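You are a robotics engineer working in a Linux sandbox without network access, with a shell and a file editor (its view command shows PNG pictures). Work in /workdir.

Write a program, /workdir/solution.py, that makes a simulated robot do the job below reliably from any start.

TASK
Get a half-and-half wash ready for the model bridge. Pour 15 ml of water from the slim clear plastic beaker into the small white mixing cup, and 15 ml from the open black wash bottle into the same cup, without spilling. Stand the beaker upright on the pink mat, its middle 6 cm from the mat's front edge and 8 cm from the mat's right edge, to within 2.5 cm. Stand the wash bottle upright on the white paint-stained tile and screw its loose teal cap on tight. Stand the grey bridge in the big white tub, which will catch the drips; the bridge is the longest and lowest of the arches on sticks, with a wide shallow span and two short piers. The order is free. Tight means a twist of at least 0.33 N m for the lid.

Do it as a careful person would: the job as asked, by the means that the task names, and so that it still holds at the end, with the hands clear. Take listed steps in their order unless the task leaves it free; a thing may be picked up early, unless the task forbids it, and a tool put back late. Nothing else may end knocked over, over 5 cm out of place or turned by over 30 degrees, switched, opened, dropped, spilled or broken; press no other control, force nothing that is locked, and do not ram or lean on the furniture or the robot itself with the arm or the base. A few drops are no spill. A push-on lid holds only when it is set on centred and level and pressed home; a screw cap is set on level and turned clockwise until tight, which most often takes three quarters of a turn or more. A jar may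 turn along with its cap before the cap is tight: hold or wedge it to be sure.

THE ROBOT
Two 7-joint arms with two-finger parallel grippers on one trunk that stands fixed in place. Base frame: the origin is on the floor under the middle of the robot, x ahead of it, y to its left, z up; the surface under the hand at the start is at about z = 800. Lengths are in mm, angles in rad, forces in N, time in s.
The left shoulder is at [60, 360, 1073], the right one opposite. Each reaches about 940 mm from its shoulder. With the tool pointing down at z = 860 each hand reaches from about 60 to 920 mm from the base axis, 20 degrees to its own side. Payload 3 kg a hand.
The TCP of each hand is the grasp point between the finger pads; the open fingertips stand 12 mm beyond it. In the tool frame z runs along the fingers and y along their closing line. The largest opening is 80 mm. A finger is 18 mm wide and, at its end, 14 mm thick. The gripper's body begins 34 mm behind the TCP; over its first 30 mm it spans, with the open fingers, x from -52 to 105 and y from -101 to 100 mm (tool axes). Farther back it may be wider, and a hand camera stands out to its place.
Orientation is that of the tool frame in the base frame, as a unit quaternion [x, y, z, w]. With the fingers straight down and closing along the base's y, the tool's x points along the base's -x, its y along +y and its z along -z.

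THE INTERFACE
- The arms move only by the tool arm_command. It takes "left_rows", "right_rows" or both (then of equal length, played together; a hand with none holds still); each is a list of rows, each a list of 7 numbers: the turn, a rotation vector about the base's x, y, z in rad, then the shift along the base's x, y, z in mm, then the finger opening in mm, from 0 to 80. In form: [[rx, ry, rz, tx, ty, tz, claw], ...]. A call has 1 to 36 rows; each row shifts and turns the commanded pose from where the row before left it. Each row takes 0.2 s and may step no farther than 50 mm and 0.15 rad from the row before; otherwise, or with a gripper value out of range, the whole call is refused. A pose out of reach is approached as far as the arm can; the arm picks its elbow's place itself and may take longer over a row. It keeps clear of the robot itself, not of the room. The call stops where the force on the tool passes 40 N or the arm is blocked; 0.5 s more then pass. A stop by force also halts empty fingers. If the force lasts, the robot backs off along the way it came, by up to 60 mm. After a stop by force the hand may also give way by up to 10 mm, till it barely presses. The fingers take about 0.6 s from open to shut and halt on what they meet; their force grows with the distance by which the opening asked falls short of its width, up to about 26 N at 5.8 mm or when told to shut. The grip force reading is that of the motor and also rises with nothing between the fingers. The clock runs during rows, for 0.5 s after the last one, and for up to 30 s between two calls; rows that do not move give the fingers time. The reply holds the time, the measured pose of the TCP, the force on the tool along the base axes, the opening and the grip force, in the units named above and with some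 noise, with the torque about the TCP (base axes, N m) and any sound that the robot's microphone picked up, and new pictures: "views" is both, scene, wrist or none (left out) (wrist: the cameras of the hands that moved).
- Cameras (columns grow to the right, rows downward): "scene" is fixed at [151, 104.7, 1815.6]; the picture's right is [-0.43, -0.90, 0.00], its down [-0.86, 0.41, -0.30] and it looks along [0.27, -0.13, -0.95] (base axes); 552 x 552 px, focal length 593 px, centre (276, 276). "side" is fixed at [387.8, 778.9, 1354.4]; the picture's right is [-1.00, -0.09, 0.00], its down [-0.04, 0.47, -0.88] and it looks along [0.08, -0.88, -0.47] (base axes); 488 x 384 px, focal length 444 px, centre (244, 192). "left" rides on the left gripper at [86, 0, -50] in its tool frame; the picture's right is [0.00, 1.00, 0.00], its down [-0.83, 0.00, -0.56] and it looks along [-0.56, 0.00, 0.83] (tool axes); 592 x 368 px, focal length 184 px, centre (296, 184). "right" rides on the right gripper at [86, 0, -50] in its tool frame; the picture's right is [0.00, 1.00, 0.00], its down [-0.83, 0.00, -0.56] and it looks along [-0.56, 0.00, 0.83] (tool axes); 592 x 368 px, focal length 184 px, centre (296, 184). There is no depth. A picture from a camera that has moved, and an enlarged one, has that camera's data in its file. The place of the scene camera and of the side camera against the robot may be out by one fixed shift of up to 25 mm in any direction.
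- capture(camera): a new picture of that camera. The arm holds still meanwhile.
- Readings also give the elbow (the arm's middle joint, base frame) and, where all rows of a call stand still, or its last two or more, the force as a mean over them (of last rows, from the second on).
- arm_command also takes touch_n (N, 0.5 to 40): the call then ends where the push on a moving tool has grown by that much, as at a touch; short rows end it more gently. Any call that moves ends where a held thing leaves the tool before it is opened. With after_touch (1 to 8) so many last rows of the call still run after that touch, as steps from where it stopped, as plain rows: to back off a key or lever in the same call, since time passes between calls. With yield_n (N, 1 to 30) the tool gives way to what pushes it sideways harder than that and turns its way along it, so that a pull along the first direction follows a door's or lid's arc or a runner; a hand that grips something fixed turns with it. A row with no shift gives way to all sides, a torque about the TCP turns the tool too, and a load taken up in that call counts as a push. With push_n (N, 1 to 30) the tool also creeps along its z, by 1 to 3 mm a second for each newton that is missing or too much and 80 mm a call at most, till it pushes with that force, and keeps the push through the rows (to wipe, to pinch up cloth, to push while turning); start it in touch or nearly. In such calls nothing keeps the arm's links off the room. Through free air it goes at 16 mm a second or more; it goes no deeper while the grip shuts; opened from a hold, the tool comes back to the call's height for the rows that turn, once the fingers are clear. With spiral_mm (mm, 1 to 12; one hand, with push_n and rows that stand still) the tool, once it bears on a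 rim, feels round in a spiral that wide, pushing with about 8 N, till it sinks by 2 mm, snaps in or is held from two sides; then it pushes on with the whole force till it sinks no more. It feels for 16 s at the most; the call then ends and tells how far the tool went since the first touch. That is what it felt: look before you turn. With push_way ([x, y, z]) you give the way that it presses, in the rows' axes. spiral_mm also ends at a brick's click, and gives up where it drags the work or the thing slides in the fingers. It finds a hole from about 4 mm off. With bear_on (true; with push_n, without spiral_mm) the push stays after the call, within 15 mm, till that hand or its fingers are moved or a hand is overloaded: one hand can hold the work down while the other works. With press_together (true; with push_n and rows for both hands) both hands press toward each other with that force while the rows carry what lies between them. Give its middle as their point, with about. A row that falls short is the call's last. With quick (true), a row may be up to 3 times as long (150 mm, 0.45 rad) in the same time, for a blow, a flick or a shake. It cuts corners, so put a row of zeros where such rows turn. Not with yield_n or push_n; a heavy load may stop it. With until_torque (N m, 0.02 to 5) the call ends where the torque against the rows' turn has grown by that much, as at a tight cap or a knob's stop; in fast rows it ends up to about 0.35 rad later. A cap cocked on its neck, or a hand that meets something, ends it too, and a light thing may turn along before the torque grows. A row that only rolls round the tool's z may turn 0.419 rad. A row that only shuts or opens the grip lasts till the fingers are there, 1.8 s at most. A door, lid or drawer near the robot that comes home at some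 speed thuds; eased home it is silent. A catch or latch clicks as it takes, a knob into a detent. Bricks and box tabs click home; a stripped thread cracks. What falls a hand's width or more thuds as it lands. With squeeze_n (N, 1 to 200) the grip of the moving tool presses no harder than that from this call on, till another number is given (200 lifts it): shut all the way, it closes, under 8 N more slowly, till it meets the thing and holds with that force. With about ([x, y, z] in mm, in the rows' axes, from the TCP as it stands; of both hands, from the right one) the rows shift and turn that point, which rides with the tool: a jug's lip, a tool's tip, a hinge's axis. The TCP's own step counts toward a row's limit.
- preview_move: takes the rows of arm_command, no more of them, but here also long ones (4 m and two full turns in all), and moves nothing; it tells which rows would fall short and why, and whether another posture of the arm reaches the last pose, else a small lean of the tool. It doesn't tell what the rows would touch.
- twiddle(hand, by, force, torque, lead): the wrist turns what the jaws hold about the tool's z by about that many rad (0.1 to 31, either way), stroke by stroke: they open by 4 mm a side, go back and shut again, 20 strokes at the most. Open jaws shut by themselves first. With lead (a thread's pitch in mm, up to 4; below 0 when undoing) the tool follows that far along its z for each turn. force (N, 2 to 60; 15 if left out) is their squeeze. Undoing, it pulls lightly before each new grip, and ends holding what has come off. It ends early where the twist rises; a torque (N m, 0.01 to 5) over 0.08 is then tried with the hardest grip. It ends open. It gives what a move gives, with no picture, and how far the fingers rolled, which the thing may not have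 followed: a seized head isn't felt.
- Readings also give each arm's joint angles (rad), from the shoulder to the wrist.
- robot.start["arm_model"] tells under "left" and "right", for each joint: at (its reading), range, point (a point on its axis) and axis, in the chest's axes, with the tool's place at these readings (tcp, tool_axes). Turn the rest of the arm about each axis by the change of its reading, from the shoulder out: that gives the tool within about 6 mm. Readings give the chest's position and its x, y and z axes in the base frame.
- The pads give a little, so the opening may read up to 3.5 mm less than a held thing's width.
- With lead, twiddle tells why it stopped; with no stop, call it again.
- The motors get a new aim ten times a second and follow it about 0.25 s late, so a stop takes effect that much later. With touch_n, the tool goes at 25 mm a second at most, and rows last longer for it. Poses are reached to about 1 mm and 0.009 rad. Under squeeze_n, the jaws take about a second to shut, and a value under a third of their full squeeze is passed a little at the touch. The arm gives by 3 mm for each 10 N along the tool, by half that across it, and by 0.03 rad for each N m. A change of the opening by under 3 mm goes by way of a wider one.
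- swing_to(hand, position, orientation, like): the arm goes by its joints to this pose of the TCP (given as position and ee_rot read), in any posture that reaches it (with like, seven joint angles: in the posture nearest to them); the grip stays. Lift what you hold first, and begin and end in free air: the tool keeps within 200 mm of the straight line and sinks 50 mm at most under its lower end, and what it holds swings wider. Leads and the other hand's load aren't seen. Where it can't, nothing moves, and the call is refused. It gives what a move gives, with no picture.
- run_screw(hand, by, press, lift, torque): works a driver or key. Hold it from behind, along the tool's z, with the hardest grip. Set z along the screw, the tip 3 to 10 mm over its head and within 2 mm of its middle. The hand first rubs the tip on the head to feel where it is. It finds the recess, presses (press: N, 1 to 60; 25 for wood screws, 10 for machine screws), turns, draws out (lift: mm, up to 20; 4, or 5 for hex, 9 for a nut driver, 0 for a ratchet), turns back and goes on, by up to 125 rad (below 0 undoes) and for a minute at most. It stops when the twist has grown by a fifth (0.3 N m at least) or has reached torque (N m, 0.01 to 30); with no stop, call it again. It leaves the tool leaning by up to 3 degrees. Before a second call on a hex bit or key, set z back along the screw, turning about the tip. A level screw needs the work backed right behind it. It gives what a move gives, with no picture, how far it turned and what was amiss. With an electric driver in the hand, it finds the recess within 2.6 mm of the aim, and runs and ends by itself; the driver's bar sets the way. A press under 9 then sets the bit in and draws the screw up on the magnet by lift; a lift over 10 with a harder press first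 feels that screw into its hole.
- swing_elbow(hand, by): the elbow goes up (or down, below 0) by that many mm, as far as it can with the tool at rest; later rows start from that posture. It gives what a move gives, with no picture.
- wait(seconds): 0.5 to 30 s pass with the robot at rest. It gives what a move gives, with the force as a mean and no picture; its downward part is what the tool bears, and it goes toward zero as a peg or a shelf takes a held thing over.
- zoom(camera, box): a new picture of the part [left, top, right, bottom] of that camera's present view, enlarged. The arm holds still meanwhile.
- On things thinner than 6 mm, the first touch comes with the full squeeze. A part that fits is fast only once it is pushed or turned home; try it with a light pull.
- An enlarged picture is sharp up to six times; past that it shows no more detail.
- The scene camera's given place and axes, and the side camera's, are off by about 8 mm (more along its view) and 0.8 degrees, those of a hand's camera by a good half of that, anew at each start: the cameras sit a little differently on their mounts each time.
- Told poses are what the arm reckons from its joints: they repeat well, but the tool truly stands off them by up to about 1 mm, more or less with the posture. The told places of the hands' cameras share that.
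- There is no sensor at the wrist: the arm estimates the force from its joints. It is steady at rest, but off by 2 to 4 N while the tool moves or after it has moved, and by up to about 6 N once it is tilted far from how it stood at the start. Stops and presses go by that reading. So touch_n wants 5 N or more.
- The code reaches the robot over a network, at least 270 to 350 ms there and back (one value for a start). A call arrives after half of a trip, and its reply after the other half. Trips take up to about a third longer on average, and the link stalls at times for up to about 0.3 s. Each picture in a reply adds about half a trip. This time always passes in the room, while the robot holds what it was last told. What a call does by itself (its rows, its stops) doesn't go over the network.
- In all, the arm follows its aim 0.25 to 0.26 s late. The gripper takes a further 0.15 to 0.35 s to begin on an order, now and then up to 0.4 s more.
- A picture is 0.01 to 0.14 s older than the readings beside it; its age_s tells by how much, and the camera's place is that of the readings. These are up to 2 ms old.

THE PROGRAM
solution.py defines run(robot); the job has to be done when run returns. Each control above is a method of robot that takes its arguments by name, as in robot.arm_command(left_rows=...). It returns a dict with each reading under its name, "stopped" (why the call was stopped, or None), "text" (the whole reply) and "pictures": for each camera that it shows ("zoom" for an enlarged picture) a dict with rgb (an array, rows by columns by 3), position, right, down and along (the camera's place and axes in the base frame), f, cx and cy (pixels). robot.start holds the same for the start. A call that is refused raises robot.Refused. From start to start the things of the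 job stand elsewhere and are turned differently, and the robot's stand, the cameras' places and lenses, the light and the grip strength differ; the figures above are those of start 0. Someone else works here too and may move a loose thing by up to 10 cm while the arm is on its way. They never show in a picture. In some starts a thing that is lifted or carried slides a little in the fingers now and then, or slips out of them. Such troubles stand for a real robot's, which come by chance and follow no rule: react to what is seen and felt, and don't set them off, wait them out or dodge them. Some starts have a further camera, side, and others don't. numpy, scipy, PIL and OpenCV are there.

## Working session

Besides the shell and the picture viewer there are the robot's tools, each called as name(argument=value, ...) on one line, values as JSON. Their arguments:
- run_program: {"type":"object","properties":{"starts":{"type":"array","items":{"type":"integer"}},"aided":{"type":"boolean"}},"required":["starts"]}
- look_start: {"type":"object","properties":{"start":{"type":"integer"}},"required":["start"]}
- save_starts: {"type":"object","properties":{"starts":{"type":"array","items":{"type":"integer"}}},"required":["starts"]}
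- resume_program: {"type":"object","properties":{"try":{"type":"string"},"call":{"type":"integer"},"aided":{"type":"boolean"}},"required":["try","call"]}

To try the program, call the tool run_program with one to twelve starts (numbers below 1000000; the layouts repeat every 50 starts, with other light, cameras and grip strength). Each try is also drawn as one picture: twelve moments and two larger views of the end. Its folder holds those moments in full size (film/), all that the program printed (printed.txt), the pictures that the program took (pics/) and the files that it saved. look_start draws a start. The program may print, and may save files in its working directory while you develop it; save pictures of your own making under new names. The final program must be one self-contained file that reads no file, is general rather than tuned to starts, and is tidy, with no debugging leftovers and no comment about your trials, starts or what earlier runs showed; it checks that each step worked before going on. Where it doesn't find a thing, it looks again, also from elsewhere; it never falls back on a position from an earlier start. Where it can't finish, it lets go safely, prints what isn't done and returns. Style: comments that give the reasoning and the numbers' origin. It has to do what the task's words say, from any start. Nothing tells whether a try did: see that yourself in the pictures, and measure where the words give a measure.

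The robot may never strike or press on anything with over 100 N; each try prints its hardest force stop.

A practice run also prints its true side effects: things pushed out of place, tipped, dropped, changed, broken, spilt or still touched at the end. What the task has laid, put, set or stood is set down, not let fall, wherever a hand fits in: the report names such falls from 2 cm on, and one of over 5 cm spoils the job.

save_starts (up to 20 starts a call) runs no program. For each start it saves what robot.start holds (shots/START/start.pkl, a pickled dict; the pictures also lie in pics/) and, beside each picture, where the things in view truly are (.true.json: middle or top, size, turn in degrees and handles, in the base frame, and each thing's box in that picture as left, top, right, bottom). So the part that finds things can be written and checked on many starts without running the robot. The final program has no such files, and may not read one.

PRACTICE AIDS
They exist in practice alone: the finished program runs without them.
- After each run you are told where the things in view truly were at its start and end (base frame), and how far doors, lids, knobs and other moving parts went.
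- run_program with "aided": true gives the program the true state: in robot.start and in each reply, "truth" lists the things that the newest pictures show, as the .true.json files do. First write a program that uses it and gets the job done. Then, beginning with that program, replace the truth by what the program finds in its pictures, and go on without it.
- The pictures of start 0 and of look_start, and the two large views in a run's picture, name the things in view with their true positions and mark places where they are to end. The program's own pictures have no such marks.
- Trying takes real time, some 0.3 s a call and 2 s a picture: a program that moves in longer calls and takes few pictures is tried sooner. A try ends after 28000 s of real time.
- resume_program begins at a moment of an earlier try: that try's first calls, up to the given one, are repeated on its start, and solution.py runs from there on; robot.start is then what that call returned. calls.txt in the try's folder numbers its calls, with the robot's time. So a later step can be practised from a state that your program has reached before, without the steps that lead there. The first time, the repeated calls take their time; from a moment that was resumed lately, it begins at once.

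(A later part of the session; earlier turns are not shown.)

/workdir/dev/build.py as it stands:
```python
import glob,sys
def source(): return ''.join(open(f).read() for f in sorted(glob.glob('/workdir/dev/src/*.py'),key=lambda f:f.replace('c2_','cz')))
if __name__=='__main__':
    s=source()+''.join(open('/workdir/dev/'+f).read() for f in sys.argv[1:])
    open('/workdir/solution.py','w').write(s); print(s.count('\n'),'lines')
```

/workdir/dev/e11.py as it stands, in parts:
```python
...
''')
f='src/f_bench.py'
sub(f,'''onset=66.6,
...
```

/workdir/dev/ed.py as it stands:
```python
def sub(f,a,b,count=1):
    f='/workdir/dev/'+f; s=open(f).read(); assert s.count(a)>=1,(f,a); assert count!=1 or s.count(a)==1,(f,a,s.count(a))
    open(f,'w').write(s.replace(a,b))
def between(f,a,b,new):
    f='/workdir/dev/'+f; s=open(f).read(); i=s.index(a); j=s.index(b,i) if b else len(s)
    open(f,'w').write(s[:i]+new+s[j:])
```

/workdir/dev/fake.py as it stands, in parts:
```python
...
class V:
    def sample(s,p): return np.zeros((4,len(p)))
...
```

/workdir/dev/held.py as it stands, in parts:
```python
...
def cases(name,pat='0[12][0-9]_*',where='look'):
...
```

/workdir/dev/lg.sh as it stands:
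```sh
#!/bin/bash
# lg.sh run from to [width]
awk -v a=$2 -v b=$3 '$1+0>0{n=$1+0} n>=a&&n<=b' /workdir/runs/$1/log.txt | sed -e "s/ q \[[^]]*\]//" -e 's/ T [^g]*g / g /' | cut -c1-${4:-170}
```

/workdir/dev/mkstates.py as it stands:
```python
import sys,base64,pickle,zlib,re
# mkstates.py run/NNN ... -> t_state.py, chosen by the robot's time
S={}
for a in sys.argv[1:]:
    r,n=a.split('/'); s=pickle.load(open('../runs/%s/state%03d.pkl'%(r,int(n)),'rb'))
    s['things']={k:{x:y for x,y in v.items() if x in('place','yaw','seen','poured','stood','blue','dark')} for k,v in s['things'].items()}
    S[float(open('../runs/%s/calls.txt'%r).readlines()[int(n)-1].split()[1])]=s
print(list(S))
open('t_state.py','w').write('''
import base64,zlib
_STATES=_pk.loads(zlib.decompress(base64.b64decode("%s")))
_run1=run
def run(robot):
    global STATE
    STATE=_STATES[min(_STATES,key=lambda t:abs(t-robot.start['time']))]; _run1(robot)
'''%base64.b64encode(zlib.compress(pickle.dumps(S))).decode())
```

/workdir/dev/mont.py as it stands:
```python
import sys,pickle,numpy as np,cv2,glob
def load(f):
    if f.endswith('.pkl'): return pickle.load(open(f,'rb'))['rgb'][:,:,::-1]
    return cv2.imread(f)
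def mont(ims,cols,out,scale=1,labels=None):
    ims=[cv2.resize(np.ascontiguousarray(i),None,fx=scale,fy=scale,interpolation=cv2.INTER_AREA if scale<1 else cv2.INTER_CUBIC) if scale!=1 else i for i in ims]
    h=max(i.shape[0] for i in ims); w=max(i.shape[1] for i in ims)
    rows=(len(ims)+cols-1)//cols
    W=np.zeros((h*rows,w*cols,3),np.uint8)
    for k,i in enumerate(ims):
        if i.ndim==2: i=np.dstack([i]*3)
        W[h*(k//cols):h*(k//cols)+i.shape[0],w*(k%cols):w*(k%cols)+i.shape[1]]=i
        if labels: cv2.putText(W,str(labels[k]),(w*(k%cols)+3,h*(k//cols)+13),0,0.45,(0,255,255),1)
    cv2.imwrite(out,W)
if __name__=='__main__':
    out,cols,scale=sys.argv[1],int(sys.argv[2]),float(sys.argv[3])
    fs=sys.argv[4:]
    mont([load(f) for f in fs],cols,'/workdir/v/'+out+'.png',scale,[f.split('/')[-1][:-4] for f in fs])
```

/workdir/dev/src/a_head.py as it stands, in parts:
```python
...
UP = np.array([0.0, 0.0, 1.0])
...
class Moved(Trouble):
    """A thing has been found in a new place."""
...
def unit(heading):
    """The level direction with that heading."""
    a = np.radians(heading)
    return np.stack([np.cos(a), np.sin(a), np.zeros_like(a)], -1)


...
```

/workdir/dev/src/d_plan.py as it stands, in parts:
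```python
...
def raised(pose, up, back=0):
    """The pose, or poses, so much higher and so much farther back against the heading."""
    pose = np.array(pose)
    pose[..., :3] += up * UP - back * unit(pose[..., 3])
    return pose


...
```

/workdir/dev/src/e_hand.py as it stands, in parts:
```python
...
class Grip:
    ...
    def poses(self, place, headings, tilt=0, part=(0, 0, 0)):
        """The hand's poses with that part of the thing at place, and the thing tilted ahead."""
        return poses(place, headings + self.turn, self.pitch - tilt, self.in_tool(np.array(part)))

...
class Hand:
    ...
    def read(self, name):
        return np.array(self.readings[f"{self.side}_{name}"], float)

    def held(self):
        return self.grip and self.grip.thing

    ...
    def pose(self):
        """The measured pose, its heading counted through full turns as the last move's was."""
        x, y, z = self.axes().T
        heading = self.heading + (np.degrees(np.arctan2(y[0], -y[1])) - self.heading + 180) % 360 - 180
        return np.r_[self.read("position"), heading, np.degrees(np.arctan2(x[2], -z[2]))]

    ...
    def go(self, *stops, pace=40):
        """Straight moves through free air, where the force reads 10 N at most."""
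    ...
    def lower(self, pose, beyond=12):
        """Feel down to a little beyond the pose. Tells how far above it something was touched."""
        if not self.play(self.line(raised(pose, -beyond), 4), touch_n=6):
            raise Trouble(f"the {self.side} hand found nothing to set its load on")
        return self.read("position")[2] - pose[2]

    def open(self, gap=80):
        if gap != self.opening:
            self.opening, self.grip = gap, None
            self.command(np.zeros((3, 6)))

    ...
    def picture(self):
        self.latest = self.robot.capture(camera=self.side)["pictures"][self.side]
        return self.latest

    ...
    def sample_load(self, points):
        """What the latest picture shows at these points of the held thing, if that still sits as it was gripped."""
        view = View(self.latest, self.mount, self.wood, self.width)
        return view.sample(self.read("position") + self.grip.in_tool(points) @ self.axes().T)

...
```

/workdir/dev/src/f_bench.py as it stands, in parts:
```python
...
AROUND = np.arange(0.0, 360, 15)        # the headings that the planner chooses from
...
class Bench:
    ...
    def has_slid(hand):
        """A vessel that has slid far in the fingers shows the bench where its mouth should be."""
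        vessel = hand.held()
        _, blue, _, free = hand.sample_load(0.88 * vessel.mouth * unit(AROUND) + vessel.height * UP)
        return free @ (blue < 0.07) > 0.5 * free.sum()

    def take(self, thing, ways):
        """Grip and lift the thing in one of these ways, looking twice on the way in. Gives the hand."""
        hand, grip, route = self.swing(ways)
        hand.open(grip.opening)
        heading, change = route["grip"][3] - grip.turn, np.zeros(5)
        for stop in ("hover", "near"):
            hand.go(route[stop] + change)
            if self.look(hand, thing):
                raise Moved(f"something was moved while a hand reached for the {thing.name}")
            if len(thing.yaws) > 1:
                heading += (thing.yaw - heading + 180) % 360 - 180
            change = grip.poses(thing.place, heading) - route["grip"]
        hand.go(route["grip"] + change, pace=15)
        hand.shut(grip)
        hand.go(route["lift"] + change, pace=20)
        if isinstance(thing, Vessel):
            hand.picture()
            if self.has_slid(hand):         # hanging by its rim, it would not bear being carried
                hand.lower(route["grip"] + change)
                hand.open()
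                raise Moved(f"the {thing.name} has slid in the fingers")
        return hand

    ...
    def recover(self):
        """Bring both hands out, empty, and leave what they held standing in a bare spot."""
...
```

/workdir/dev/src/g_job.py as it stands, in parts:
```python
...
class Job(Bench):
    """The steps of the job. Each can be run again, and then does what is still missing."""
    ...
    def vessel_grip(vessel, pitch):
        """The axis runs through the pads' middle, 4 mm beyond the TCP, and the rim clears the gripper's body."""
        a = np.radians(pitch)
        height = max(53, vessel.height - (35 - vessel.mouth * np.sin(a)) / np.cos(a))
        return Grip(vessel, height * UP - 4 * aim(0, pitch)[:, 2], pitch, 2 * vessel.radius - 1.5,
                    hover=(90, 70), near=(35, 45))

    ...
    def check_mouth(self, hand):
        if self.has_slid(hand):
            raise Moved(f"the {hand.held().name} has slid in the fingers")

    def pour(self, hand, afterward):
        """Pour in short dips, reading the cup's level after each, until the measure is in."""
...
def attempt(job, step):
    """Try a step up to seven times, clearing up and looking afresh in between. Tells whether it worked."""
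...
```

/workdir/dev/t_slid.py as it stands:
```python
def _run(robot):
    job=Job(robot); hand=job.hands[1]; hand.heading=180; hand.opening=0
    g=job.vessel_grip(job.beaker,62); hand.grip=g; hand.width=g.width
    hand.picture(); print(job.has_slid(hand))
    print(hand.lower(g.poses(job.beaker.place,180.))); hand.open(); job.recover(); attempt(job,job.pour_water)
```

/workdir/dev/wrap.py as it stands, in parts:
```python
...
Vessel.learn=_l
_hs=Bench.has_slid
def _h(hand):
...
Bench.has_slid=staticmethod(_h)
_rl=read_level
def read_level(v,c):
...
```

resume_program(try="035_start209", call=61, aided=true)

```text
start 209: the program crashed; ended at 147 s after 2 calls; force stops 0; side effects: spilled 3 ml or g; something was spilt; picture: runs/037_start209/film.png
truly, at the start (base frame, mm): water beaker middle [420.0, -363.0, 836.0], turned 41.0 degrees; mixing cup middle [367.0, -260.0, 821.0], turned -153.0 degrees; craft mat middle [850.0, 20.0, 792.0], turned -90.0 degrees; wash bottle middle [329.0, -103.0, 845.0], turned 108.0 degrees; palette tile middle [378.0, 8.0, 803.0], turned -149.0 degrees; low model bridge arch middle [821.0, 159.0, 810.0], turned -104.0 degrees; slop tub middle [452.0, 288.0, 840.0], turned 154.0 degrees; booth fan switch middle [756.0, 142.0, 1181.0], turned to -24.0 degrees (shut -24.0, open 24.0); booth light switch middle [770.0, 88.0, 1181.0], turned to 24.0 degrees (shut -24.0, open 24.0); flat paintbrush middle [705.0, -340.0, 806.0], turned 86.0 degrees; left-hand brick wing wall middle [645.0, -174.0, 806.0], turned -87.0 degrees; mixing cup middle [760.0, -390.0, 823.0], turned -70.0 degrees; lid middle [370.0, 170.0, 808.0], turned -90.0 degrees; right-hand brick wing wall middle [640.0, -105.0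, 806.0], turned -93.0 degrees
truly, at the end (base frame, mm): water beaker middle [419.0, -337.0, 836.0], turned 46.0 degrees; mixing cup middle [367.0, -260.0, 821.0], turned -153.0 degrees; craft mat middle [850.0, 20.0, 792.0], turned -90.0 degrees; wash bottle middle [333.0, -137.0, 845.0], turned 113.0 degrees; palette tile middle [378.0, 8.0, 803.0], turned -149.0 degrees; low model bridge arch middle [821.0, 159.0, 810.0], turned -104.0 degrees; slop tub middle [452.0, 288.0, 840.0], turned 154.0 degrees; flat paintbrush middle [705.0, -340.0, 806.0], turned 86.0 degrees; left-hand brick wing wall middle [645.0, -174.0, 806.0], turned -87.0 degrees; mixing cup middle [760.0, -390.0, 823.0], turned -70.0 degrees; right-hand brick wing wall middle [640.0, -105.0, 806.0], turned -93.0 degrees; rinse jar middle [810.0, -520.0, 842.0], turned -90.0 degrees; right-hand stone wing wall middle [645.0, -32.0, 806.0], turned -88.0 degrees; left-hand brick wing wall middle [792.0, -188.0, 806.0], turned -92.0 degrees; sponge middle [595.0, 650.0, 816.0]
truly, parts that move: booth fan switch turns from -24 (shut) to 24 (open) degrees: -24 at the start, -24 to -24 on the way, -24 at the end; booth light switch turns from -24 (shut) to 24 (open) degrees: 24 at the start, 24 to 24 on the way, 24 at the end; airbrush trigger slides from 0 (shut) to 4 (open) mm: -0 at the start, -0 to -0 on the way, -0 at the end
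True
Traceback (most recent call last):
  File "solution.py", line 1763, in run
    STATE=_STATES[min(_STATES,key=lambda t:abs(t-robot.start['time']))]; _run1(robot)
                                                                         ~~~~~^^^^^^^
  File "solution.py", line 1756, in run
    _R=_Rec(robot); _run(_R)
                    ~~~~^^^^
  File "solution.py", line 1768, in _run
    print(hand.lower(g.poses(job.beaker.place,180.))); hand.open(); job.recover(); attempt(job,job.pour_water)
          ~~~~~~~~~~^^^^^^^^^^^^^^^^^^^^^^^^^^^^^^^^
  File "solution.py", line 857, in lower
    if not self.play(self.line(raised(pose, -beyond), 4), touch_n=6):
           ~~~~~~~~~^^^^^^^^^^^^^^^^^^^^^^^^^^^^^^^^^^^^^^^^^^^^^^^^
  File "solution.py", line 791, in play
    stopped = self.command(np.c_[turns, shifts], **options)
  File "solution.py", line 801, in command
    self.check_grip()
    ~~~~~~~~~~~~~~~^^
  File "solution.py", line 813, in check_grip
    raise Trouble(f"the {thing.name} has slipped {'in' if self.grip else 'out of'} the fingers")
<run_path>.Trouble: the beaker has slipped out of the fingers
```

```bash
cd /workdir/dev; cat ../runs/037_start209/log.txt | sed -E "s/q \[[^]]*\] //" | cut -c1-260; python3 mont.py p 2 1.5 ../runs/037_start209/p053.pkl ../runs/036_start209/p063.pkl ../runs/036_start181/p062.pkl ../runs/036_start181/p034.pkl
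```

```text
53 _run/picture r  HELD [  2.3  -2.5 -26.6] tilt 5/-0
    mouth beaker 0.57 [1 3 6 7 8]
54 _run/lower r 146.8 [424.7, -362.4, 909.4] F [-0.3, 0.3, 0.1] T -0.36 0.25 g 0.0 19.8 stopped in row 15 (right hand): the held thing left the tool BEAKER[ 419 -337  836]46.0/0
```

View /workdir/v/p.png

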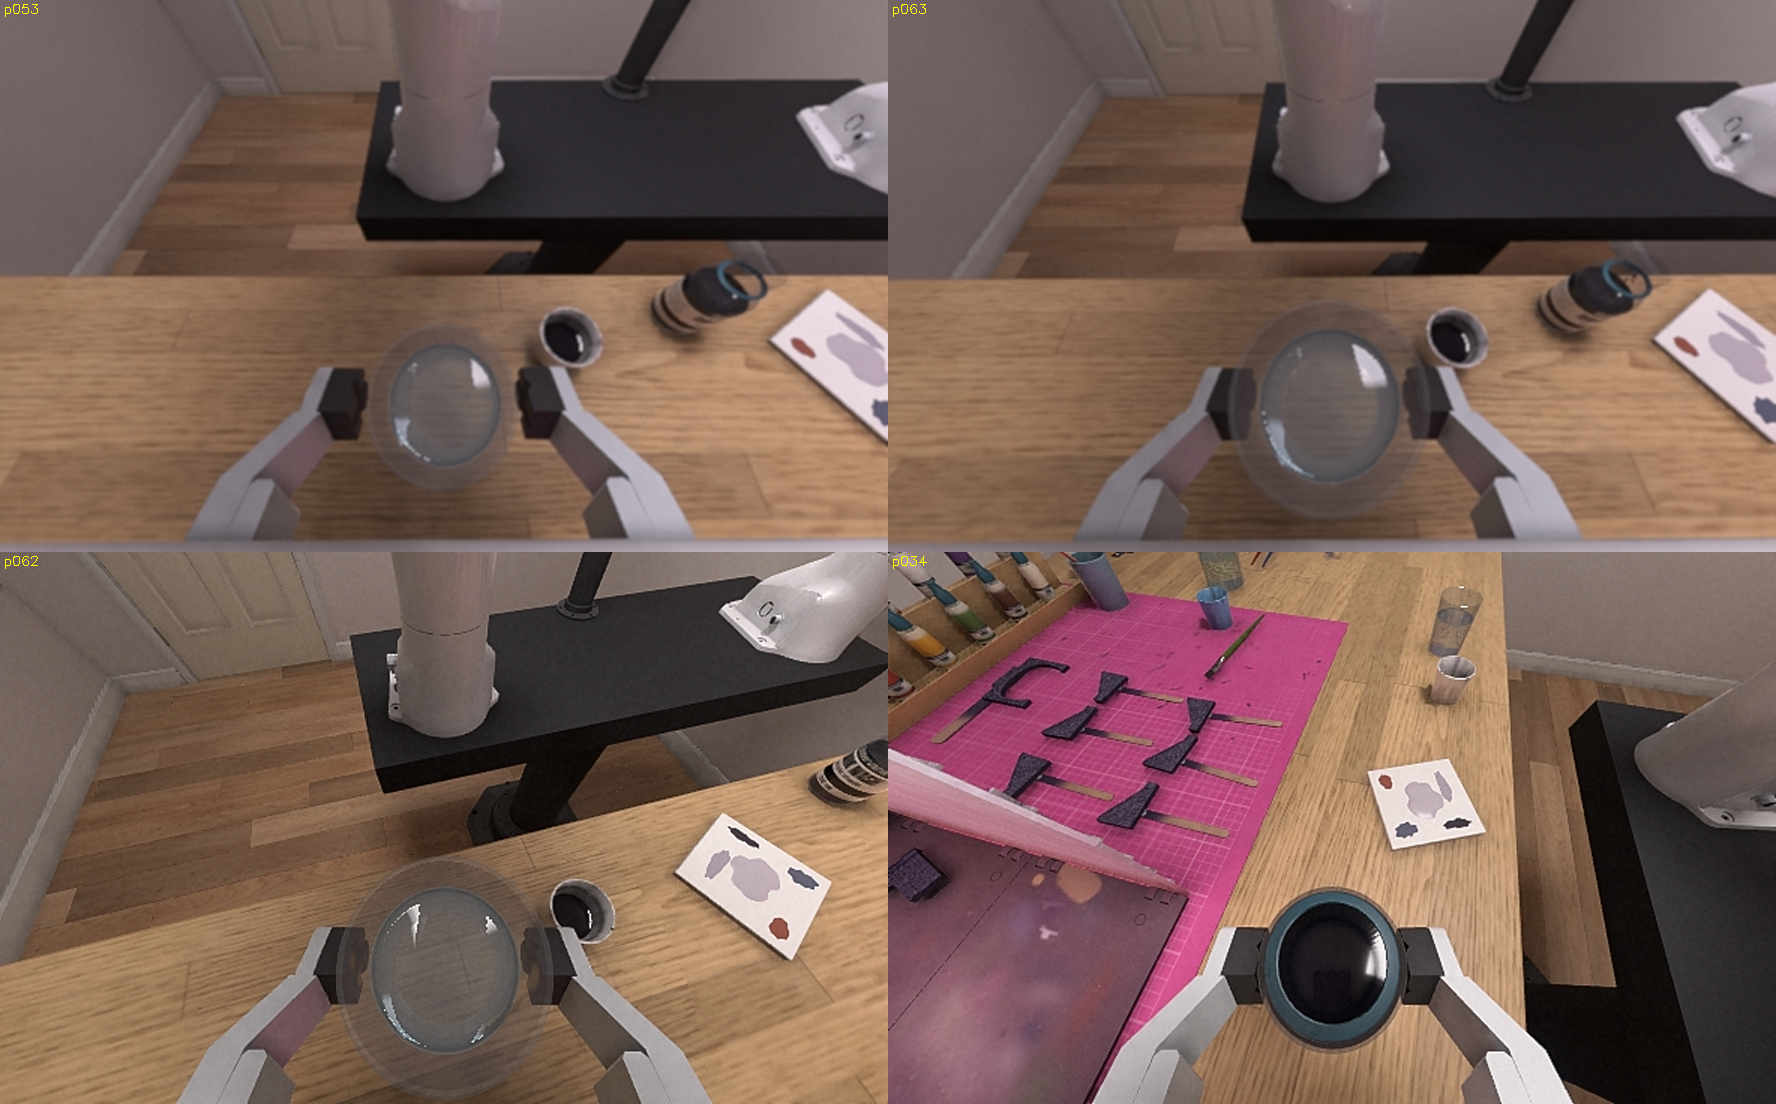

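```bash
cd /workdir/dev; cat > sag4.py <<'E'
from held import *
R=[]
for tag,v,W,true,dt,pitch in cases('beaker','0[123][0-9]_*'):
    sags=np.arange(-4,31.); ways=unit(np.arange(0,360,6))
    h=(72-sags)[:,None,None]*UP
    i,o=[v.sample(W(h+(27.5+d)*ways)) for d in(-1.5,1.5)]
    step=np.clip(i[1]-o[1],-.06,.06)*i[3]*o[3]; s=step.mean(1)
    s2=np.median(i[1]-o[1],axis=1)
    r=[sags[s.argmax()],sags[s2.argmax()]]; m=[s[sags<=12].max(),s[sags>12].max(),s2[sags<=12].max(),s2[sags>12].max()]
    R.append([-true[2],*r,*m])
    if max(abs(np.array(r)+true[2]))>5 or true[2]<-4: print(tag,true,np.array(r),100*np.array(m))
R=np.array(R); print(len(R)); ok=R[:,0]<8; E=R[ok,1:3]-R[ok,:1]; print(E.mean(0),E.std(0),abs(E).max(0)); print(np.sort(R[ok,3]/R[ok,4])[:10],np.sort(R[ok,5]/R[ok,6])[:10])
E
python3 sag4.py
```

```text
103/065 [ 1.1 -0.5  1. ] [13. -2.] [ 1.23  1.3  14.78  2.89]
111/067 [-0.2  0.  -0.6] [15. -2.] [ 1.12  1.18 13.35  4.47]
122/092 [ 0.1 -0.3 -0.4] [15. -1.] [ 1.01  1.31 21.2   2.33]
152/068 [0.2 0.6 0.5] [20. -1.] [ 0.93  1.24 15.48  2.53]
154/066 [1.2 0.2 0.1] [16. -3.] [ 1.21  1.3  18.53  1.47]
155/068 [-0.3  0.1 -0.1] [22. -1.] [ 0.91  1.2  14.83  3.3 ]
156/063 [1.8 0.1 0.5] [16.  7.] [1.21 1.27 9.28 2.44]
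156/065 [ 1.5  0.  -0.3] [16.  9.] [1.21 1.25 8.45 0.82]
158/065 [-0.8  0.2 -1.4] [16. -1.] [ 1.1   1.2  14.18  1.83]
158/067 [-0.4  0.4 -0.4] [23. -1.] [ 1.1   1.22 18.46  3.16]
159/064 [ 1.5 -0.1 -0.2] [13. -1.] [ 1.24  1.3  21.47  3.79]
162/064 [ 0.8 -0.2 -0.5] [18. -1.] [ 1.41  1.5  22.6   2.89]
164/064 [ 0.7  0.7 -0.2] [18. -2.] [ 2.2   2.69 12.19  5.19]
164/066 [0.8 0.4 0.2] [19. -1.] [ 1.97  2.67 14.55  4.95]
165/063 [ 0.1 -0.2  0.2] [16. -2.] [ 1.1   1.49 11.99  1.99]
166/066 [-1.5  0.4 -0.7] [21.  0.] [ 1.11  1.51 21.24  3.92]
166/071 [-0.5  0.5 -0.5] [22.  0.] [ 1.44  1.5  21.08  2.28]
156/038 [-0.6  0.4  0.8] [20. -3.] [ 0.52  1.3  13.53  3.91]
164/036 [-0.2  0.2  0.1] [19. -1.] [ 2.2   2.8  14.48  5.96]
164/038 [ 0.9  0.3 -0.3] [17.  0.] [ 2.02  2.7  17.39  6.41]
165/038 [-0.1  0.4  0. ] [17. -1.] [ 1.31  1.58 10.81  2.11]
169/060 [-0.7  0.4  0.1] [18.  0.] [ 0.75  1.4  10.08  4.28]
169/062 [-0.6  0.  -0. ] [17. -1.] [0.93 1.4  7.59 3.49]
170/064 [0.6 0.1 0.6] [16. -2.] [ 0.82  1.36 15.03  1.99]
171/064 [-0.5 -0.   0.1] [17. -1.] [ 1.22  1.5  23.25  2.68]
173/067 [ 0.4  0.2 -0.5] [23. -1.] [ 1.03  1.35 21.86  3.24]
174/132 [ 1.2 -0.1  0.3] [13. -1.] [ 1.28  1.41 15.81  1.53]
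175/068 [-0.3 -0.3  0.3] [30.  0.] [ 0.55  1.36 10.83  5.5 ]
176/066 [-0.2  0.7 -0.2] [15. -1.] [ 0.85  1.2  16.28  1.65]
177/066 [-1.4  0.1 -0.1] [21.  0.] [ 1.41  1.5  23.01  2.46]
178/066 [ 1.8 -0.5 -0.5] [14. -3.] [ 0.98  1.4  20.93  2.38]
179/062 [-0.5  0.7 -0.4] [19. -1.] [ 1.54  1.83 11.56  3.17]
179/064 [-0.7  0.6  0.3] [18. -1.] [ 1.18  1.76 13.86  1.85]
180/066 [ 0.8 -0.5  0.5] [16. -1.] [ 0.73  1.17 18.08  1.98]
181/065 [  1.4  -1.  -25. ] [26. 22.] [-0.07  1.4  -0.2  19.26]
181/068 [ -0.8   0.9 -19.6] [26. 18.] [-0.1   1.37  1.18 17.98]
182/062 [-1.8  0.4  0.1] [ 2. 30.] [1.7  1.4  5.45 5.95]
182/064 [-0.8  0.5 -0.3] [26. 30.] [0.77 1.4  6.23 6.85]
183/066 [1.2 0.4 0.1] [20. -2.] [ 1.01  1.3  16.8   2.39]
184/065 [-0.1 -0.2 -0.2] [12. -3.] [ 1.2   1.2  21.73  2.56]
187/061 [-0.3 -0.3  0.3] [16. -1.] [ 1.5   1.8  16.77  4.08]
187/063 [-0.1 -0.5  0.2] [16.  0.] [ 1.56  1.74 22.78  3.87]
188/065 [-0.7  0.2  1.1] [24. -2.] [ 0.46  1.3  17.77  4.35]
189/065 [-0.3 -0.1 -0.1] [25. -2.] [ 0.77  1.38 17.07  2.89]
190/064 [-0.8 -0.1 -0.4] [24. -1.] [ 1.09  1.57 20.26  1.78]
192/065 [-0.1 -0.2 -0.5] [15. -2.] [ 1.04  1.4  21.9   2.44]
177/102 [-1.1  0.1 -1.1] [19. -1.] [ 1.33  1.5  25.41  2.42]
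177/103 [-1.1  0.1 -1.1] [18. -1.] [ 1.39  1.5  25.61  2.65]
177/106 [-1.  -0.6 -1. ] [20. -1.] [ 1.46  1.47 21.47  1.75]
181/073 [ 1.3 -0.6  0.5] [15. -3.] [ 1.22  1.3  16.55  2.89]
181/074 [ 1.3 -0.6  0.5] [15. -3.] [ 1.22  1.3  16.58  3.38]
181/077 [ 1.2 -0.8  1. ] [29. -3.] [ 0.72  1.37 14.99  2.38]
181/080 [ 1.8 -0.1  0.9] [30. -3.] [ 0.53  1.4  15.97  1.88]
192/067 [-0.7  0.1  0.4] [12. -2.] [ 1.4   1.4  22.55  2.57]
192/068 [-0.7  0.1  0.4] [12. -2.] [ 1.4   1.4  22.19  2.61]
192/071 [-1.1 -0.1  0.4] [24. -2.] [ 0.73  1.34 21.13  2.3 ]
193/070 [-1.1  0.   0.3] [17. -1.] [ 1.    1.5  21.58  2.48]
193/071 [-1.1  0.   0.3] [17. -1.] [ 1.19  1.5  21.81  2.52]
193/074 [ 0.4  0.2 -0. ] [20. -1.] [ 0.93  1.4  19.26  1.78]
193/077 [-0.2  0.1 -0.1] [30. -1.] [ 0.69  1.42 20.82  2.19]
193/080 [-0.6 -0.   0.2] [26. -1.] [ 0.69  1.4  20.31  1.56]
194/067 [ 0.1 -0.  -0. ] [24. -1.] [ 0.77  1.26 20.65  1.95]
194/068 [ 0.1 -0.  -0. ] [24. -1.] [ 0.7   1.28 21.12  2.08]
194/071 [0.2 0.6 0.5] [25. -1.] [ 0.92  1.3  20.64  1.57]
195/069 [-0.  -0.2 -0.8] [17. -1.] [ 1.32  1.44 20.47  3.65]
195/070 [-0.  -0.2 -0.8] [15. -1.] [ 1.35  1.44 21.72  2.61]
195/073 [-0.  -0.4  0.3] [25.  0.] [ 1.25  1.43 20.09  2.75]
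196/075 [ 0.7 -0.5 -0.5] [13. -2.] [ 1.27  1.31 13.75  3.32]
196/076 [ 0.7 -0.5 -0.5] [13. -2.] [ 1.26  1.31 12.81  3.52]
196/079 [ 0.9 -0.2 -0.3] [26.  0.] [ 0.94  1.35 12.44  2.71]
196/082 [ 1.5 -0.  -0.7] [29.  0.] [ 0.6   1.4  11.08  2.45]
198/064 [ 0.8 -0.3 -0.4] [21. -1.] [ 1.63  2.44 12.76  5.12]
198/065 [ 0.8 -0.3 -0.4] [21. -1.] [ 1.7   2.54 11.69  5.95]
198/067 [ 0.5 -0.3 -0.8] [21. -2.] [ 1.84  2.31 14.43  4.52]
198/068 [ 0.5 -0.3 -0.8] [20. -1.] [ 1.66  2.44 15.04  5.56]
198/071 [ 1.  -0.3 -0.3] [23. -1.] [ 1.19  2.58 14.21  4.44]
199/068 [-0.1 -0.4 -0.1] [24. -1.] [ 1.08  1.24 18.57  3.92]
199/069 [-0.1 -0.4 -0.1] [23. -1.] [ 1.04  1.26 19.12  4.77]
199/072 [ 0.  -0.5  0. ] [25.  0.] [ 0.92  1.3  18.09  4.31]
199/075 [-0.1 -0.1  0.3] [24. -1.] [ 0.57  1.3  20.57  2.46]
195/064 [-0.2 -0.  -0.5] [26.  0.] [ 1.25  1.43 21.14  3.82]
195/066 [-0.6  0.2  0. ] [28.  0.] [ 1.39  1.43 20.29  2.49]
195/069 [-0.9 -0.6 -0.6] [30.  0.] [ 1.19  1.41 20.45  1.21]
195/072 [-0.1  0.  -0.4] [29.  0.] [ 0.88  1.46 19.45  2.06]
198/069 [ 2.1 -0.3  2.2] [16. -4.] [1.98 2.05 9.03 3.11]
198/071 [ 2.  -0.8  2.6] [16. -4.] [ 1.96  2.17 10.54  2.37]
198/073 [ 2.3 -0.6  2.1] [17. -4.] [ 1.85  1.96 10.48  3.14]
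198/076 [ 2.3 -0.9  2.9] [23. -4.] [ 1.85  2.06 12.03  2.24]
200/064 [ 1.1 -0.3  0.1] [19. -3.] [ 1.26  1.4  15.34  3.65]
200/066 [1.8 0.1 0.1] [24. -3.] [ 1.31  1.43 14.88  2.72]
200/069 [ 1.5 -0.3  0.1] [30. -3.] [ 1.14  1.47 17.45  2.13]
202/067 [-0.7  0.4  0.8] [15. -2.] [ 1.25  1.68 16.59  2.64]
202/069 [ 0.  -0.2  1.2] [25. -2.] [ 1.1   1.52 17.14  1.17]
202/072 [-0.1 -0.3  1.1] [24. -2.] [ 0.83  1.48 16.02  0.64]
204/066 [-0.2  0.3 -0.4] [16. -2.] [ 1.29  1.55 17.31  1.69]
204/068 [ 0.  -0.1 -0.1] [18. -2.] [ 1.24  1.4  16.68  1.6 ]
205/067 [0.8 0.4 0. ] [18. -1.] [ 1.5   1.7  18.72  3.41]
205/071 [1.3 0.5 0.2] [19. -1.] [ 1.14  1.67 19.79  2.49]
205/074 [0.3 0.8 0.2] [26. -1.] [ 1.21  1.52 22.05  1.6 ]
206/071 [ 0.5  0.1 -0.1] [28.  1.] [ 0.44  1.39 12.59  3.32]
206/073 [0.6 0.  0.1] [30.  0.] [ 0.52  1.45 10.67  0.83]
206/076 [ 0.7 -0.1 -0.6] [30.  0.] [ 0.65  1.38 11.96  0.12]
208/066 [ 0.7 -0.3 -0.3] [16. -2.] [ 1.19  1.48 22.56  2.46]
208/068 [ 0.1 -0.4  0.2] [28. -3.] [ 0.94  1.44 21.86  2.02]
208/071 [ 0.8  0.4 -0.2] [29. -2.] [ 0.57  1.5  23.72  1.23]
206/068 [ 0.6 -0.7  0.6] [26. -1.] [ 0.56  1.38 13.39  2.44]
206/070 [-0.1  0.  -0.3] [30. -1.] [ 0.56  1.5  12.82  1.57]
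206/073 [ 0.8 -0.7 -0.3] [30.  0.] [ 0.42  1.48 14.54  1.04]
210/066 [ 0.5  0.4 -0.2] [17.  1.] [ 1.27  1.78 13.49  2.1 ]
210/068 [-0.3 -0.  -0.2] [23.  1.] [ 1.31  1.72 12.5   1.26]
210/071 [ 0.6 -0.2 -0. ] [28.  0.] [ 1.04  1.74 14.7   1.01]
211/067 [ 1.2 -0.1  0.5] [13. 13.] [ 1.29  1.3  12.39 14.51]
211/069 [1.3 0.  1. ] [-4. 17.] [ 1.27  0.76  8.1  10.47]
211/071 [ 1.3 -0.2  1.3] [20. 18.] [ 0.96  1.31  7.66 13.54]
211/074 [ 1.  -0.2  1. ] [23. -4.] [ 0.93  1.34 11.76  9.9 ]
212/063 [-0.   0.2  0.6] [20. -2.] [ 1.36  1.5  16.33  3.32]
212/065 [-0.2 -0.2  0.1] [20. -2.] [ 1.45  1.48 23.13  3.03]
212/068 [ 0.2 -0.4  0.5] [27. -2.] [ 1.28  1.4  21.27  2.75]
212/071 [ 0.1 -0.1  1. ] [27. -2.] [ 0.94  1.4  22.6   2.94]
213/063 [0.3 0.2 0.5] [16. -2.] [ 1.5   1.77 15.18  3.07]
213/065 [ 1.1 -0.2  0.1] [16. -2.] [ 1.2   1.77 17.84  2.29]
213/067 [ 0.7 -1.   0.1] [19. -2.] [ 1.02  1.63 17.22  1.6 ]
213/070 [ 1.2 -0.2 -0.3] [28. -2.] [ 0.89  1.47 16.56  1.21]
213/073 [ 1.5 -0.4 -0.3] [30. -2.] [ 0.8   1.57 15.79  1.54]
214/068 [-0.8  0.  -0.2] [25. -1.] [ 0.65  1.4  17.49  3.87]
214/070 [-1.2 -0.2 -1. ] [30. -1.] [ 0.93  1.5  16.64  3.2 ]
214/073 [-0.8 -1.  -0.3] [30. -1.] [ 0.77  1.41 19.15  1.71]
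214/076 [-0.4 -0.3 -0.5] [30. -1.] [ 0.78  1.31 17.18  0.9 ]
215/065 [0.  0.1 0. ] [27.  0.] [ 0.58  1.4  15.05  3.51]
215/067 [ 0.2 -0.1  0.5] [27. -1.] [ 0.78  1.4  17.08  2.04]
215/070 [ 0.1  0.1 -0.5] [28. -1.] [ 0.68  1.4  14.96  1.62]
215/073 [ 0.5  0.5 -0.6] [30.  0.] [ 0.63  1.41 16.02  1.52]
177/063 [-0.4 -0.1  0.3] [-4. 30.] [ 1.9   1.42 16.46 16.52]
177/068 [0.9 0.1 0.1] [12. -3.] [ 1.5   1.48 16.85  1.74]
177/073 [0.9 0.3 0.6] [30. -3.] [ 0.97  1.42 20.27  1.96]
181/062 [ 1.  -0.7  0.3] [-4. 30.] [ 1.51  1.4  19.74 24.59]
181/067 [ 0.  -0.3 -0.2] [16. -1.] [ 0.71  1.29 19.38  2.58]
181/069 [ 0.8 -0.7  0.1] [30. -2.] [ 0.76  1.36 18.97  2.43]
181/072 [ 0.7 -0.1  0.4] [30. -2.] [ 0.67  1.37 21.54  1.48]
181/075 [ 1.6 -0.3  1.1] [30. -3.] [ 0.7   1.4  18.63  1.44]
209/063 [ 0.8 -0.3 -0.5] [-4. 30.] [ 1.7   1.4  16.79 19.49]
209/068 [0.8 0.4 0.5] [14. -2.] [ 1.37  1.4  20.27  2.73]
209/070 [0.7 0.9 0.5] [26. -2.] [ 0.89  1.4  21.46  2.38]
209/073 [0.5 0.9 1.4] [25. -2.] [ 1.05  1.4  21.93  2.47]
209/076 [0.6 0.4 0.5] [27. -2.] [ 1.1   1.4  22.64  2.19]
209/053 [  2.3  -2.5 -26.6] [21. 25.] [ 0.26  1.4   1.19 14.52]
207
[14.01 -0.23] [11.91  5.43] [31.1 30.3]
[0.29 0.31 0.36 0.36 0.37 0.38 0.38 0.4  0.4  0.41] [0.57 0.77 0.8  0.85 0.86 0.91 0.92 1.   1.19 1.91]
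```

```bash
cd /workdir/dev; cat > sag4.py <<'E'
from held import *
for name,r,H in (('beaker',27.5,72),('bottle',14,90)):
    R=[]
    for tag,v,W,true,dt,pitch in cases(name,'0[123][0-9]_*'):
        h=(H-np.arange(-4,13))[:,None,None]*UP
        i,o=[v.sample(W(h+(r+d)*unit(AROUND)))[1] for d in(-1.5,1.5)]
        R.append([-true[2],np.median(i-o,1).max(),np.median(i)])
    R=np.array(R); ok=R[:,0]<8; print(name,len(R),'slid',R[~ok].round(3).tolist()); R=R[ok]
    print(R[np.argsort(R[:,1])[:6],1:].round(2).tolist()); print(R[np.argsort(R[:,2])[:6],1:].round(2).tolist())
E
python3 sag4.py
```

```text
beaker 207 slid [[25.0, 0.007, -0.029], [19.6, 0.011, 0.001], [26.6, 0.011, 0.039]]
[[0.06, 0.16], [0.07, 0.19], [0.07, 0.23], [0.07, 0.16], [0.07, 0.21], [0.08, 0.21]]
[[0.11, 0.15], [0.1, 0.15], [0.15, 0.15], [0.18, 0.16], [0.16, 0.16], [0.16, 0.16]]
bottle 209 slid []
[[0.23, 0.36], [0.23, 0.36], [0.28, 0.4], [0.28, 0.36], [0.29, 0.48], [0.29, 0.43]]
[[0.29, 0.34], [0.23, 0.36], [0.23, 0.36], [0.28, 0.36], [0.32, 0.37], [0.3, 0.39]]
```

```bash
cd /workdir/dev; python3 - <<'E'
from ed import *
F='src/f_bench.py'
between(F,'''        """A vessel that has slid far''','''    def take(self''','''        """A vessel that has slid far in the fingers shows no rim about where that should be, but bare bench."""
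        vessel = hand.held()
        rims = (vessel.height - np.arange(-4, 13))[:, None, None] * UP
        inside, outside = [hand.sample_load(rims + (vessel.mouth + d) * unit(AROUND))[1] for d in (-1.5, 1.5)]
        return np.median(inside - outside, 1).max() < 0.04 and np.median(inside) < 0.1     # clear plastic gives 0.15

''')
sub(F,'''            if self.has_slid(hand):         # hanging by its rim, it would not bear being carried
                hand.lower''','''            if self.has_slid(hand):         # it hangs by its rim, up to 29 mm lower, and won't bear being carried
                hand.go(raised(route["grip"] + change, 31), pace=30)
                hand.lower''')
s=open('wrap.py').read()
i=s.index('_hs=Bench'); j=s.index('_rl=read_level'); open('wrap.py','w').write(s[:i]+s[j:])
sub('t_slid.py','    print(hand.lower','    hand.go(raised(g.poses(job.beaker.place,180.),31),pace=30); print(hand.lower')
E
python3 build.py wrap.py t_state.py t_slid.py
```

```text
1765 lines
```

resume_program(try="035_start209", call=61, aided=true)

```text
start 209: the program crashed; ended at 145 s after 2 calls; force stops 0; side effects: water beaker tipped; spilled 77 ml or g; mix cup was pushed out of place; water beaker was dropped, not set down; something was spilt; picture: runs/038_start209/film.png
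truly, at the start (base frame, mm): water beaker middle [420.0, -363.0, 836.0], turned 41.0 degrees; mixing cup middle [367.0, -260.0, 821.0], turned -153.0 degrees; craft mat middle [850.0, 20.0, 792.0], turned -90.0 degrees; wash bottle middle [329.0, -103.0, 845.0], turned 108.0 degrees; palette tile middle [378.0, 8.0, 803.0], turned -149.0 degrees; low model bridge arch middle [821.0, 159.0, 810.0], turned -104.0 degrees; slop tub middle [452.0, 288.0, 840.0], turned 154.0 degrees; booth fan switch middle [756.0, 142.0, 1181.0], turned to -24.0 degrees (shut -24.0, open 24.0); booth light switch middle [770.0, 88.0, 1181.0], turned to 24.0 degrees (shut -24.0, open 24.0); flat paintbrush middle [705.0, -340.0, 806.0], turned 86.0 degrees; left-hand brick wing wall middle [645.0, -174.0, 806.0], turned -87.0 degrees; mixing cup middle [760.0, -390.0, 823.0], turned -70.0 degrees; lid middle [370.0, 170.0, 808.0], turned -90.0 degrees; right-hand brick wing wall middle [640.0, -105.0, 806.0], turned -93.0 degrees
truly, at the end (base frame, mm): water beaker middle [400.0, -277.0, 826.0], turned -26.0 degrees; mixing cup middle [324.0, -223.0, 821.0], turned -176.0 degrees; craft mat middle [850.0, 20.0, 792.0], turned -90.0 degrees; wash bottle middle [333.0, -137.0, 845.0], turned 113.0 degrees; palette tile middle [378.0, 8.0, 803.0], turned -149.0 degrees; low model bridge arch middle [821.0, 159.0, 810.0], turned -104.0 degrees; slop tub middle [452.0, 288.0, 840.0], turned 154.0 degrees; flat paintbrush middle [705.0, -340.0, 806.0], turned 86.0 degrees; left-hand brick wing wall middle [645.0, -174.0, 806.0], turned -87.0 degrees; mixing cup middle [760.0, -390.0, 823.0], turned -70.0 degrees; right-hand brick wing wall middle [640.0, -105.0, 806.0], turned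 -93.0 degrees; rinse jar middle [810.0, -520.0, 842.0], turned -90.0 degrees; right-hand stone wing wall middle [645.0, -32.0, 806.0], turned -88.0 degrees; left-hand brick wing wall middle [792.0, -188.0, 806.0], turned -92.0 degrees; sponge middle [595.0, 650.0, 816.0]
truly, parts that move: booth fan switch turns from -24 (shut) to 24 (open) degrees: -24 at the start, -24 to -24 on the way, -24 at the end; booth light switch turns from -24 (shut) to 24 (open) degrees: 24 at the start, 24 to 24 on the way, 24 at the end
False
Traceback (most recent call last):
  File "solution.py", line 1760, in run
    STATE=_STATES[min(_STATES,key=lambda t:abs(t-robot.start['time']))]; _run1(robot)
                                                                         ~~~~~^^^^^^^
  File "solution.py", line 1753, in run
    _R=_Rec(robot); _run(_R)
                    ~~~~^^^^
  File "solution.py", line 1765, in _run
    hand.go(raised(g.poses(job.beaker.place,180.),31),pace=30); print(hand.lower(g.poses(job.beaker.place,180.))); hand.open(); job.recover(); attempt(job,job.pour_water)
    ~~~~~~~^^^^^^^^^^^^^^^^^^^^^^^^^^^^^^^^^^^^^^^^^^^^^^^^^^^
  File "solution.py", line 827, in go
    if self.play(self.line(pose, pace)) or norm(self.read("force")) > 16:
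       ~~~~~~~~~^^^^^^^^^^^^^^^^^^^^^^^
  File "solution.py", line 791, in play
    stopped = self.command(np.c_[turns, shifts], **options)
  File "solution.py", line 801, in command
    self.check_grip()
    ~~~~~~~~~~~~~~~^^
  File "solution.py", line 813, in check_grip
    raise Trouble(f"the {thing.name} has slipped {'in' if self.grip else 'out of'} the fingers")
<run_path>.Trouble: the beaker has slipped out of the fingers
```

```bash
cd /workdir/dev; cat ../runs/038_start209/log.txt | sed -E "s/q \[[^]]*\] //" | cut -c1-260; cat ../runs/038_start209/calls.txt | tail -3;  cat ../runs/037_start209/calls.txt | tail -3; python3 mont.py p 2 1.5 ../runs/037_start209/p053.pkl ../runs/038_start209/p053.pkl
```

```text
53 _run/picture r  HELD [  20.8  -85.8 -113.8] tilt 87/0
54 _run/go r 144.8 [423.8, -362.6, 885.7] F [-0.7, -1.2, 3.1] T -0.15 0.22 g 0.0 23.1 
61 142.1 s arm_command
62 142.8 s capture
63 144.8 s arm_command
61 142.0 s arm_command
62 142.8 s capture
63 146.8 s arm_command
```

View /workdir/v/p.png

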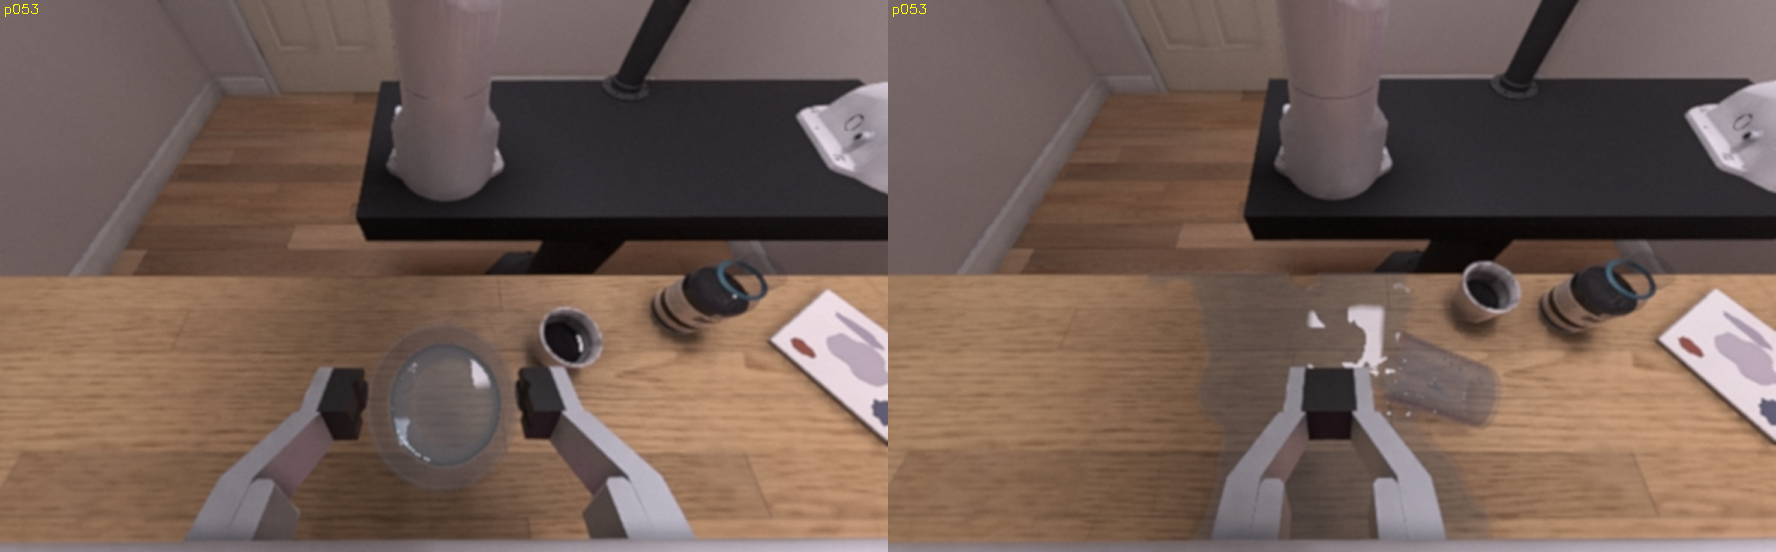

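```bash
cd /workdir/dev; python3 - <<'E'
from ed import *
F='src/f_bench.py'; G='src/g_job.py'
between(F,'''    def has_slid(hand)''','''    def take(self''','''    def check_mouth(hand):
        """A vessel that has slid far in the fingers shows no rim about where that should be, but bare bench."""
        vessel = hand.held()
        rims = (vessel.height - np.arange(-4, 13))[:, None, None] * UP
        inside, outside = [hand.sample_load(rims + (vessel.mouth + d) * unit(AROUND))[1] for d in (-1.5, 1.5)]
        if np.median(inside - outside, 1).max() < 0.04 and np.median(inside) < 0.1:     # clear plastic gives 0.15
            raise Moved(f"the {vessel.name} has slid in the fingers")

    def lift_off(self, hand, at):
        """See that an open vessel comes along. Held by its rim it won't bear carrying, and goes straight back."""
        try:
            hand.go(raised(at, 35), pace=20)
            hand.picture()
            self.check_mouth(hand)
        except Trouble:
            if hand.grip:
                hand.lower(at)
                hand.open()
            raise

''')
between(F,'''        hand.go(route["lift"] + change, pace=20)
''','''        return hand

    def set_down''','''        if isinstance(thing, Vessel):
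            self.lift_off(hand, route["grip"] + change)
        hand.go(route["lift"] + change, pace=20)
''')
between(G,'''    def check_mouth(self, hand)''','''    def pour(self''','')
open('t_slid.py','w').write('''
def _run(robot):
    job=Job(robot); hand=job.hands[1]; hand.heading=180; hand.opening=0
    v=job.beaker if job.bottle.poured else job.bottle
    g=job.vessel_grip(v,62); hand.grip=g; hand.width=g.width
    try: job.lift_off(hand,hand.pose()); print('no slide')
    except Trouble as t: print(t)
    job.recover()
    if v is job.beaker: attempt(job,job.pour_water)
''')
E
python3 build.py wrap.py t_state.py t_slid.py
```

```text
1773 lines
```

resume_program(try="035_start209", call=60, aided=true)

```text
start 209: the program ran to its end; ended at 224 s after 37 calls; force stops 0; side effects: none; picture: runs/039_start209/film.png
truly, at the start (base frame, mm): water beaker middle [420.0, -363.0, 836.0], turned 41.0 degrees; mixing cup middle [367.0, -260.0, 821.0], turned -153.0 degrees; craft mat middle [850.0, 20.0, 792.0], turned -90.0 degrees; wash bottle middle [329.0, -103.0, 845.0], turned 108.0 degrees; palette tile middle [378.0, 8.0, 803.0], turned -149.0 degrees; low model bridge arch middle [821.0, 159.0, 810.0], turned -104.0 degrees; slop tub middle [452.0, 288.0, 840.0], turned 154.0 degrees; booth fan switch middle [756.0, 142.0, 1181.0], turned to -24.0 degrees (shut -24.0, open 24.0); booth light switch middle [770.0, 88.0, 1181.0], turned to 24.0 degrees (shut -24.0, open 24.0); flat paintbrush middle [705.0, -340.0, 806.0], turned 86.0 degrees; left-hand brick wing wall middle [645.0, -174.0, 806.0], turned -87.0 degrees; mixing cup middle [760.0, -390.0, 823.0], turned -70.0 degrees; lid middle [370.0, 170.0, 808.0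], turned -90.0 degrees; right-hand brick wing wall middle [640.0, -105.0, 806.0], turned -93.0 degrees
truly, at the end (base frame, mm): water beaker middle [612.0, -370.0, 838.0], turned 122.0 degrees; mixing cup middle [367.0, -260.0, 821.0], turned -153.0 degrees; craft mat middle [850.0, 20.0, 792.0], turned -90.0 degrees; wash bottle middle [333.0, -137.0, 845.0], turned 113.0 degrees; palette tile middle [378.0, 8.0, 803.0], turned -149.0 degrees; low model bridge arch middle [821.0, 159.0, 810.0], turned -104.0 degrees; slop tub middle [452.0, 288.0, 840.0], turned 154.0 degrees; sponge middle [595.0, 650.0, 816.0]
truly, parts that move: booth fan switch turns from -24 (shut) to 24 (open) degrees: -24 at the start, -24 to -24 on the way, -24 at the end; booth light switch turns from -24 (shut) to 24 (open) degrees: 24 at the start, 24 to 24 on the way, 24 at the end; airbrush trigger slides from 0 (shut) to 4 (open) mm: -0 at the start, -0 to -0 on the way, -0 at the end
the beaker has slipped out of the fingers
be 50.9:6.1 | be 55.1:13.2 | be 55.1:14.4 |
```

```bash
cd /workdir/dev; head -8 ../runs/039_start209/log.txt | sed -E "s/q \[[^]]*\] //" | cut -c1-220
```

```text
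53 _run/lift_off/go r 142.6 [424.2, -362.6, 890.5] F [-1.1, -0.3, 1.2] T -0.15 0.09 g 0.0 22.4 stopped in row 4 (right hand): the held thing left the tool BEAKER[ 418 -354  836]44.0/0
54 _run/recover/open r 144.4 [424.2, -362.6, 890.5] F [-1.2, -0.4, 1.4] T -0.17 0.15 g 44.5 0.0 
55 _run/recover/go r 146.4 [423.4, -362.7, 960.3] F [-0.6, -0.4, 1.5] T -0.38 0.08 g 44.5 0.0 
56 _run/recover/open r 148.3 [423.5, -362.6, 960.4] F [-0.6, -0.2, 1.1] T -0.38 0.16 g 79.6 0.1 
    plan right ['home'] 2 0.1s [[120.0, 10.0]]
57 park/swing/swing r 151.0 [250.2, -680.0, 1100.1] F [1.1, 0.4, 1.5] T -0.27 0.1 g 79.6 0.1 
    plan right ['hover', 'upright', 'above'] 17 2.5s [[180.0, 62.0], [195.0, 62.0], [270.0, 62.0]]
58 take/swing/swing r 156.9 [494.1, -363.3, 945.4] F [-0.6, -1.0, 2.0] T -0.1 0.17 g 79.6 0.1 
```

```bash
cd /workdir/dev; ls ../runs/025_start177/state* | head -2; bash lg.sh 025_start177 24 27 120 | grep plan; python3 mkstates.py 025_start177/$(ls ../runs/025_start177/state* | head -1 | grep -o "[0-9]*.pkl" | tr -d '.pkl'); sed -i 's/hand.heading=180; /hand.heading=180; hand.heading=hand.pose()[3]; /' t_slid.py; python3 build.py wrap.py t_state.py t_slid.py
```

```text
../runs/025_start177/state024.pkl
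../runs/025_start177/state059.pkl
    plan right ['hover', 'upright', 'above'] 39 3.3s [[135.0, 62.0], [240.0, 62.0], [195.0, 62.0]]
[45.7]
1773 lines
```

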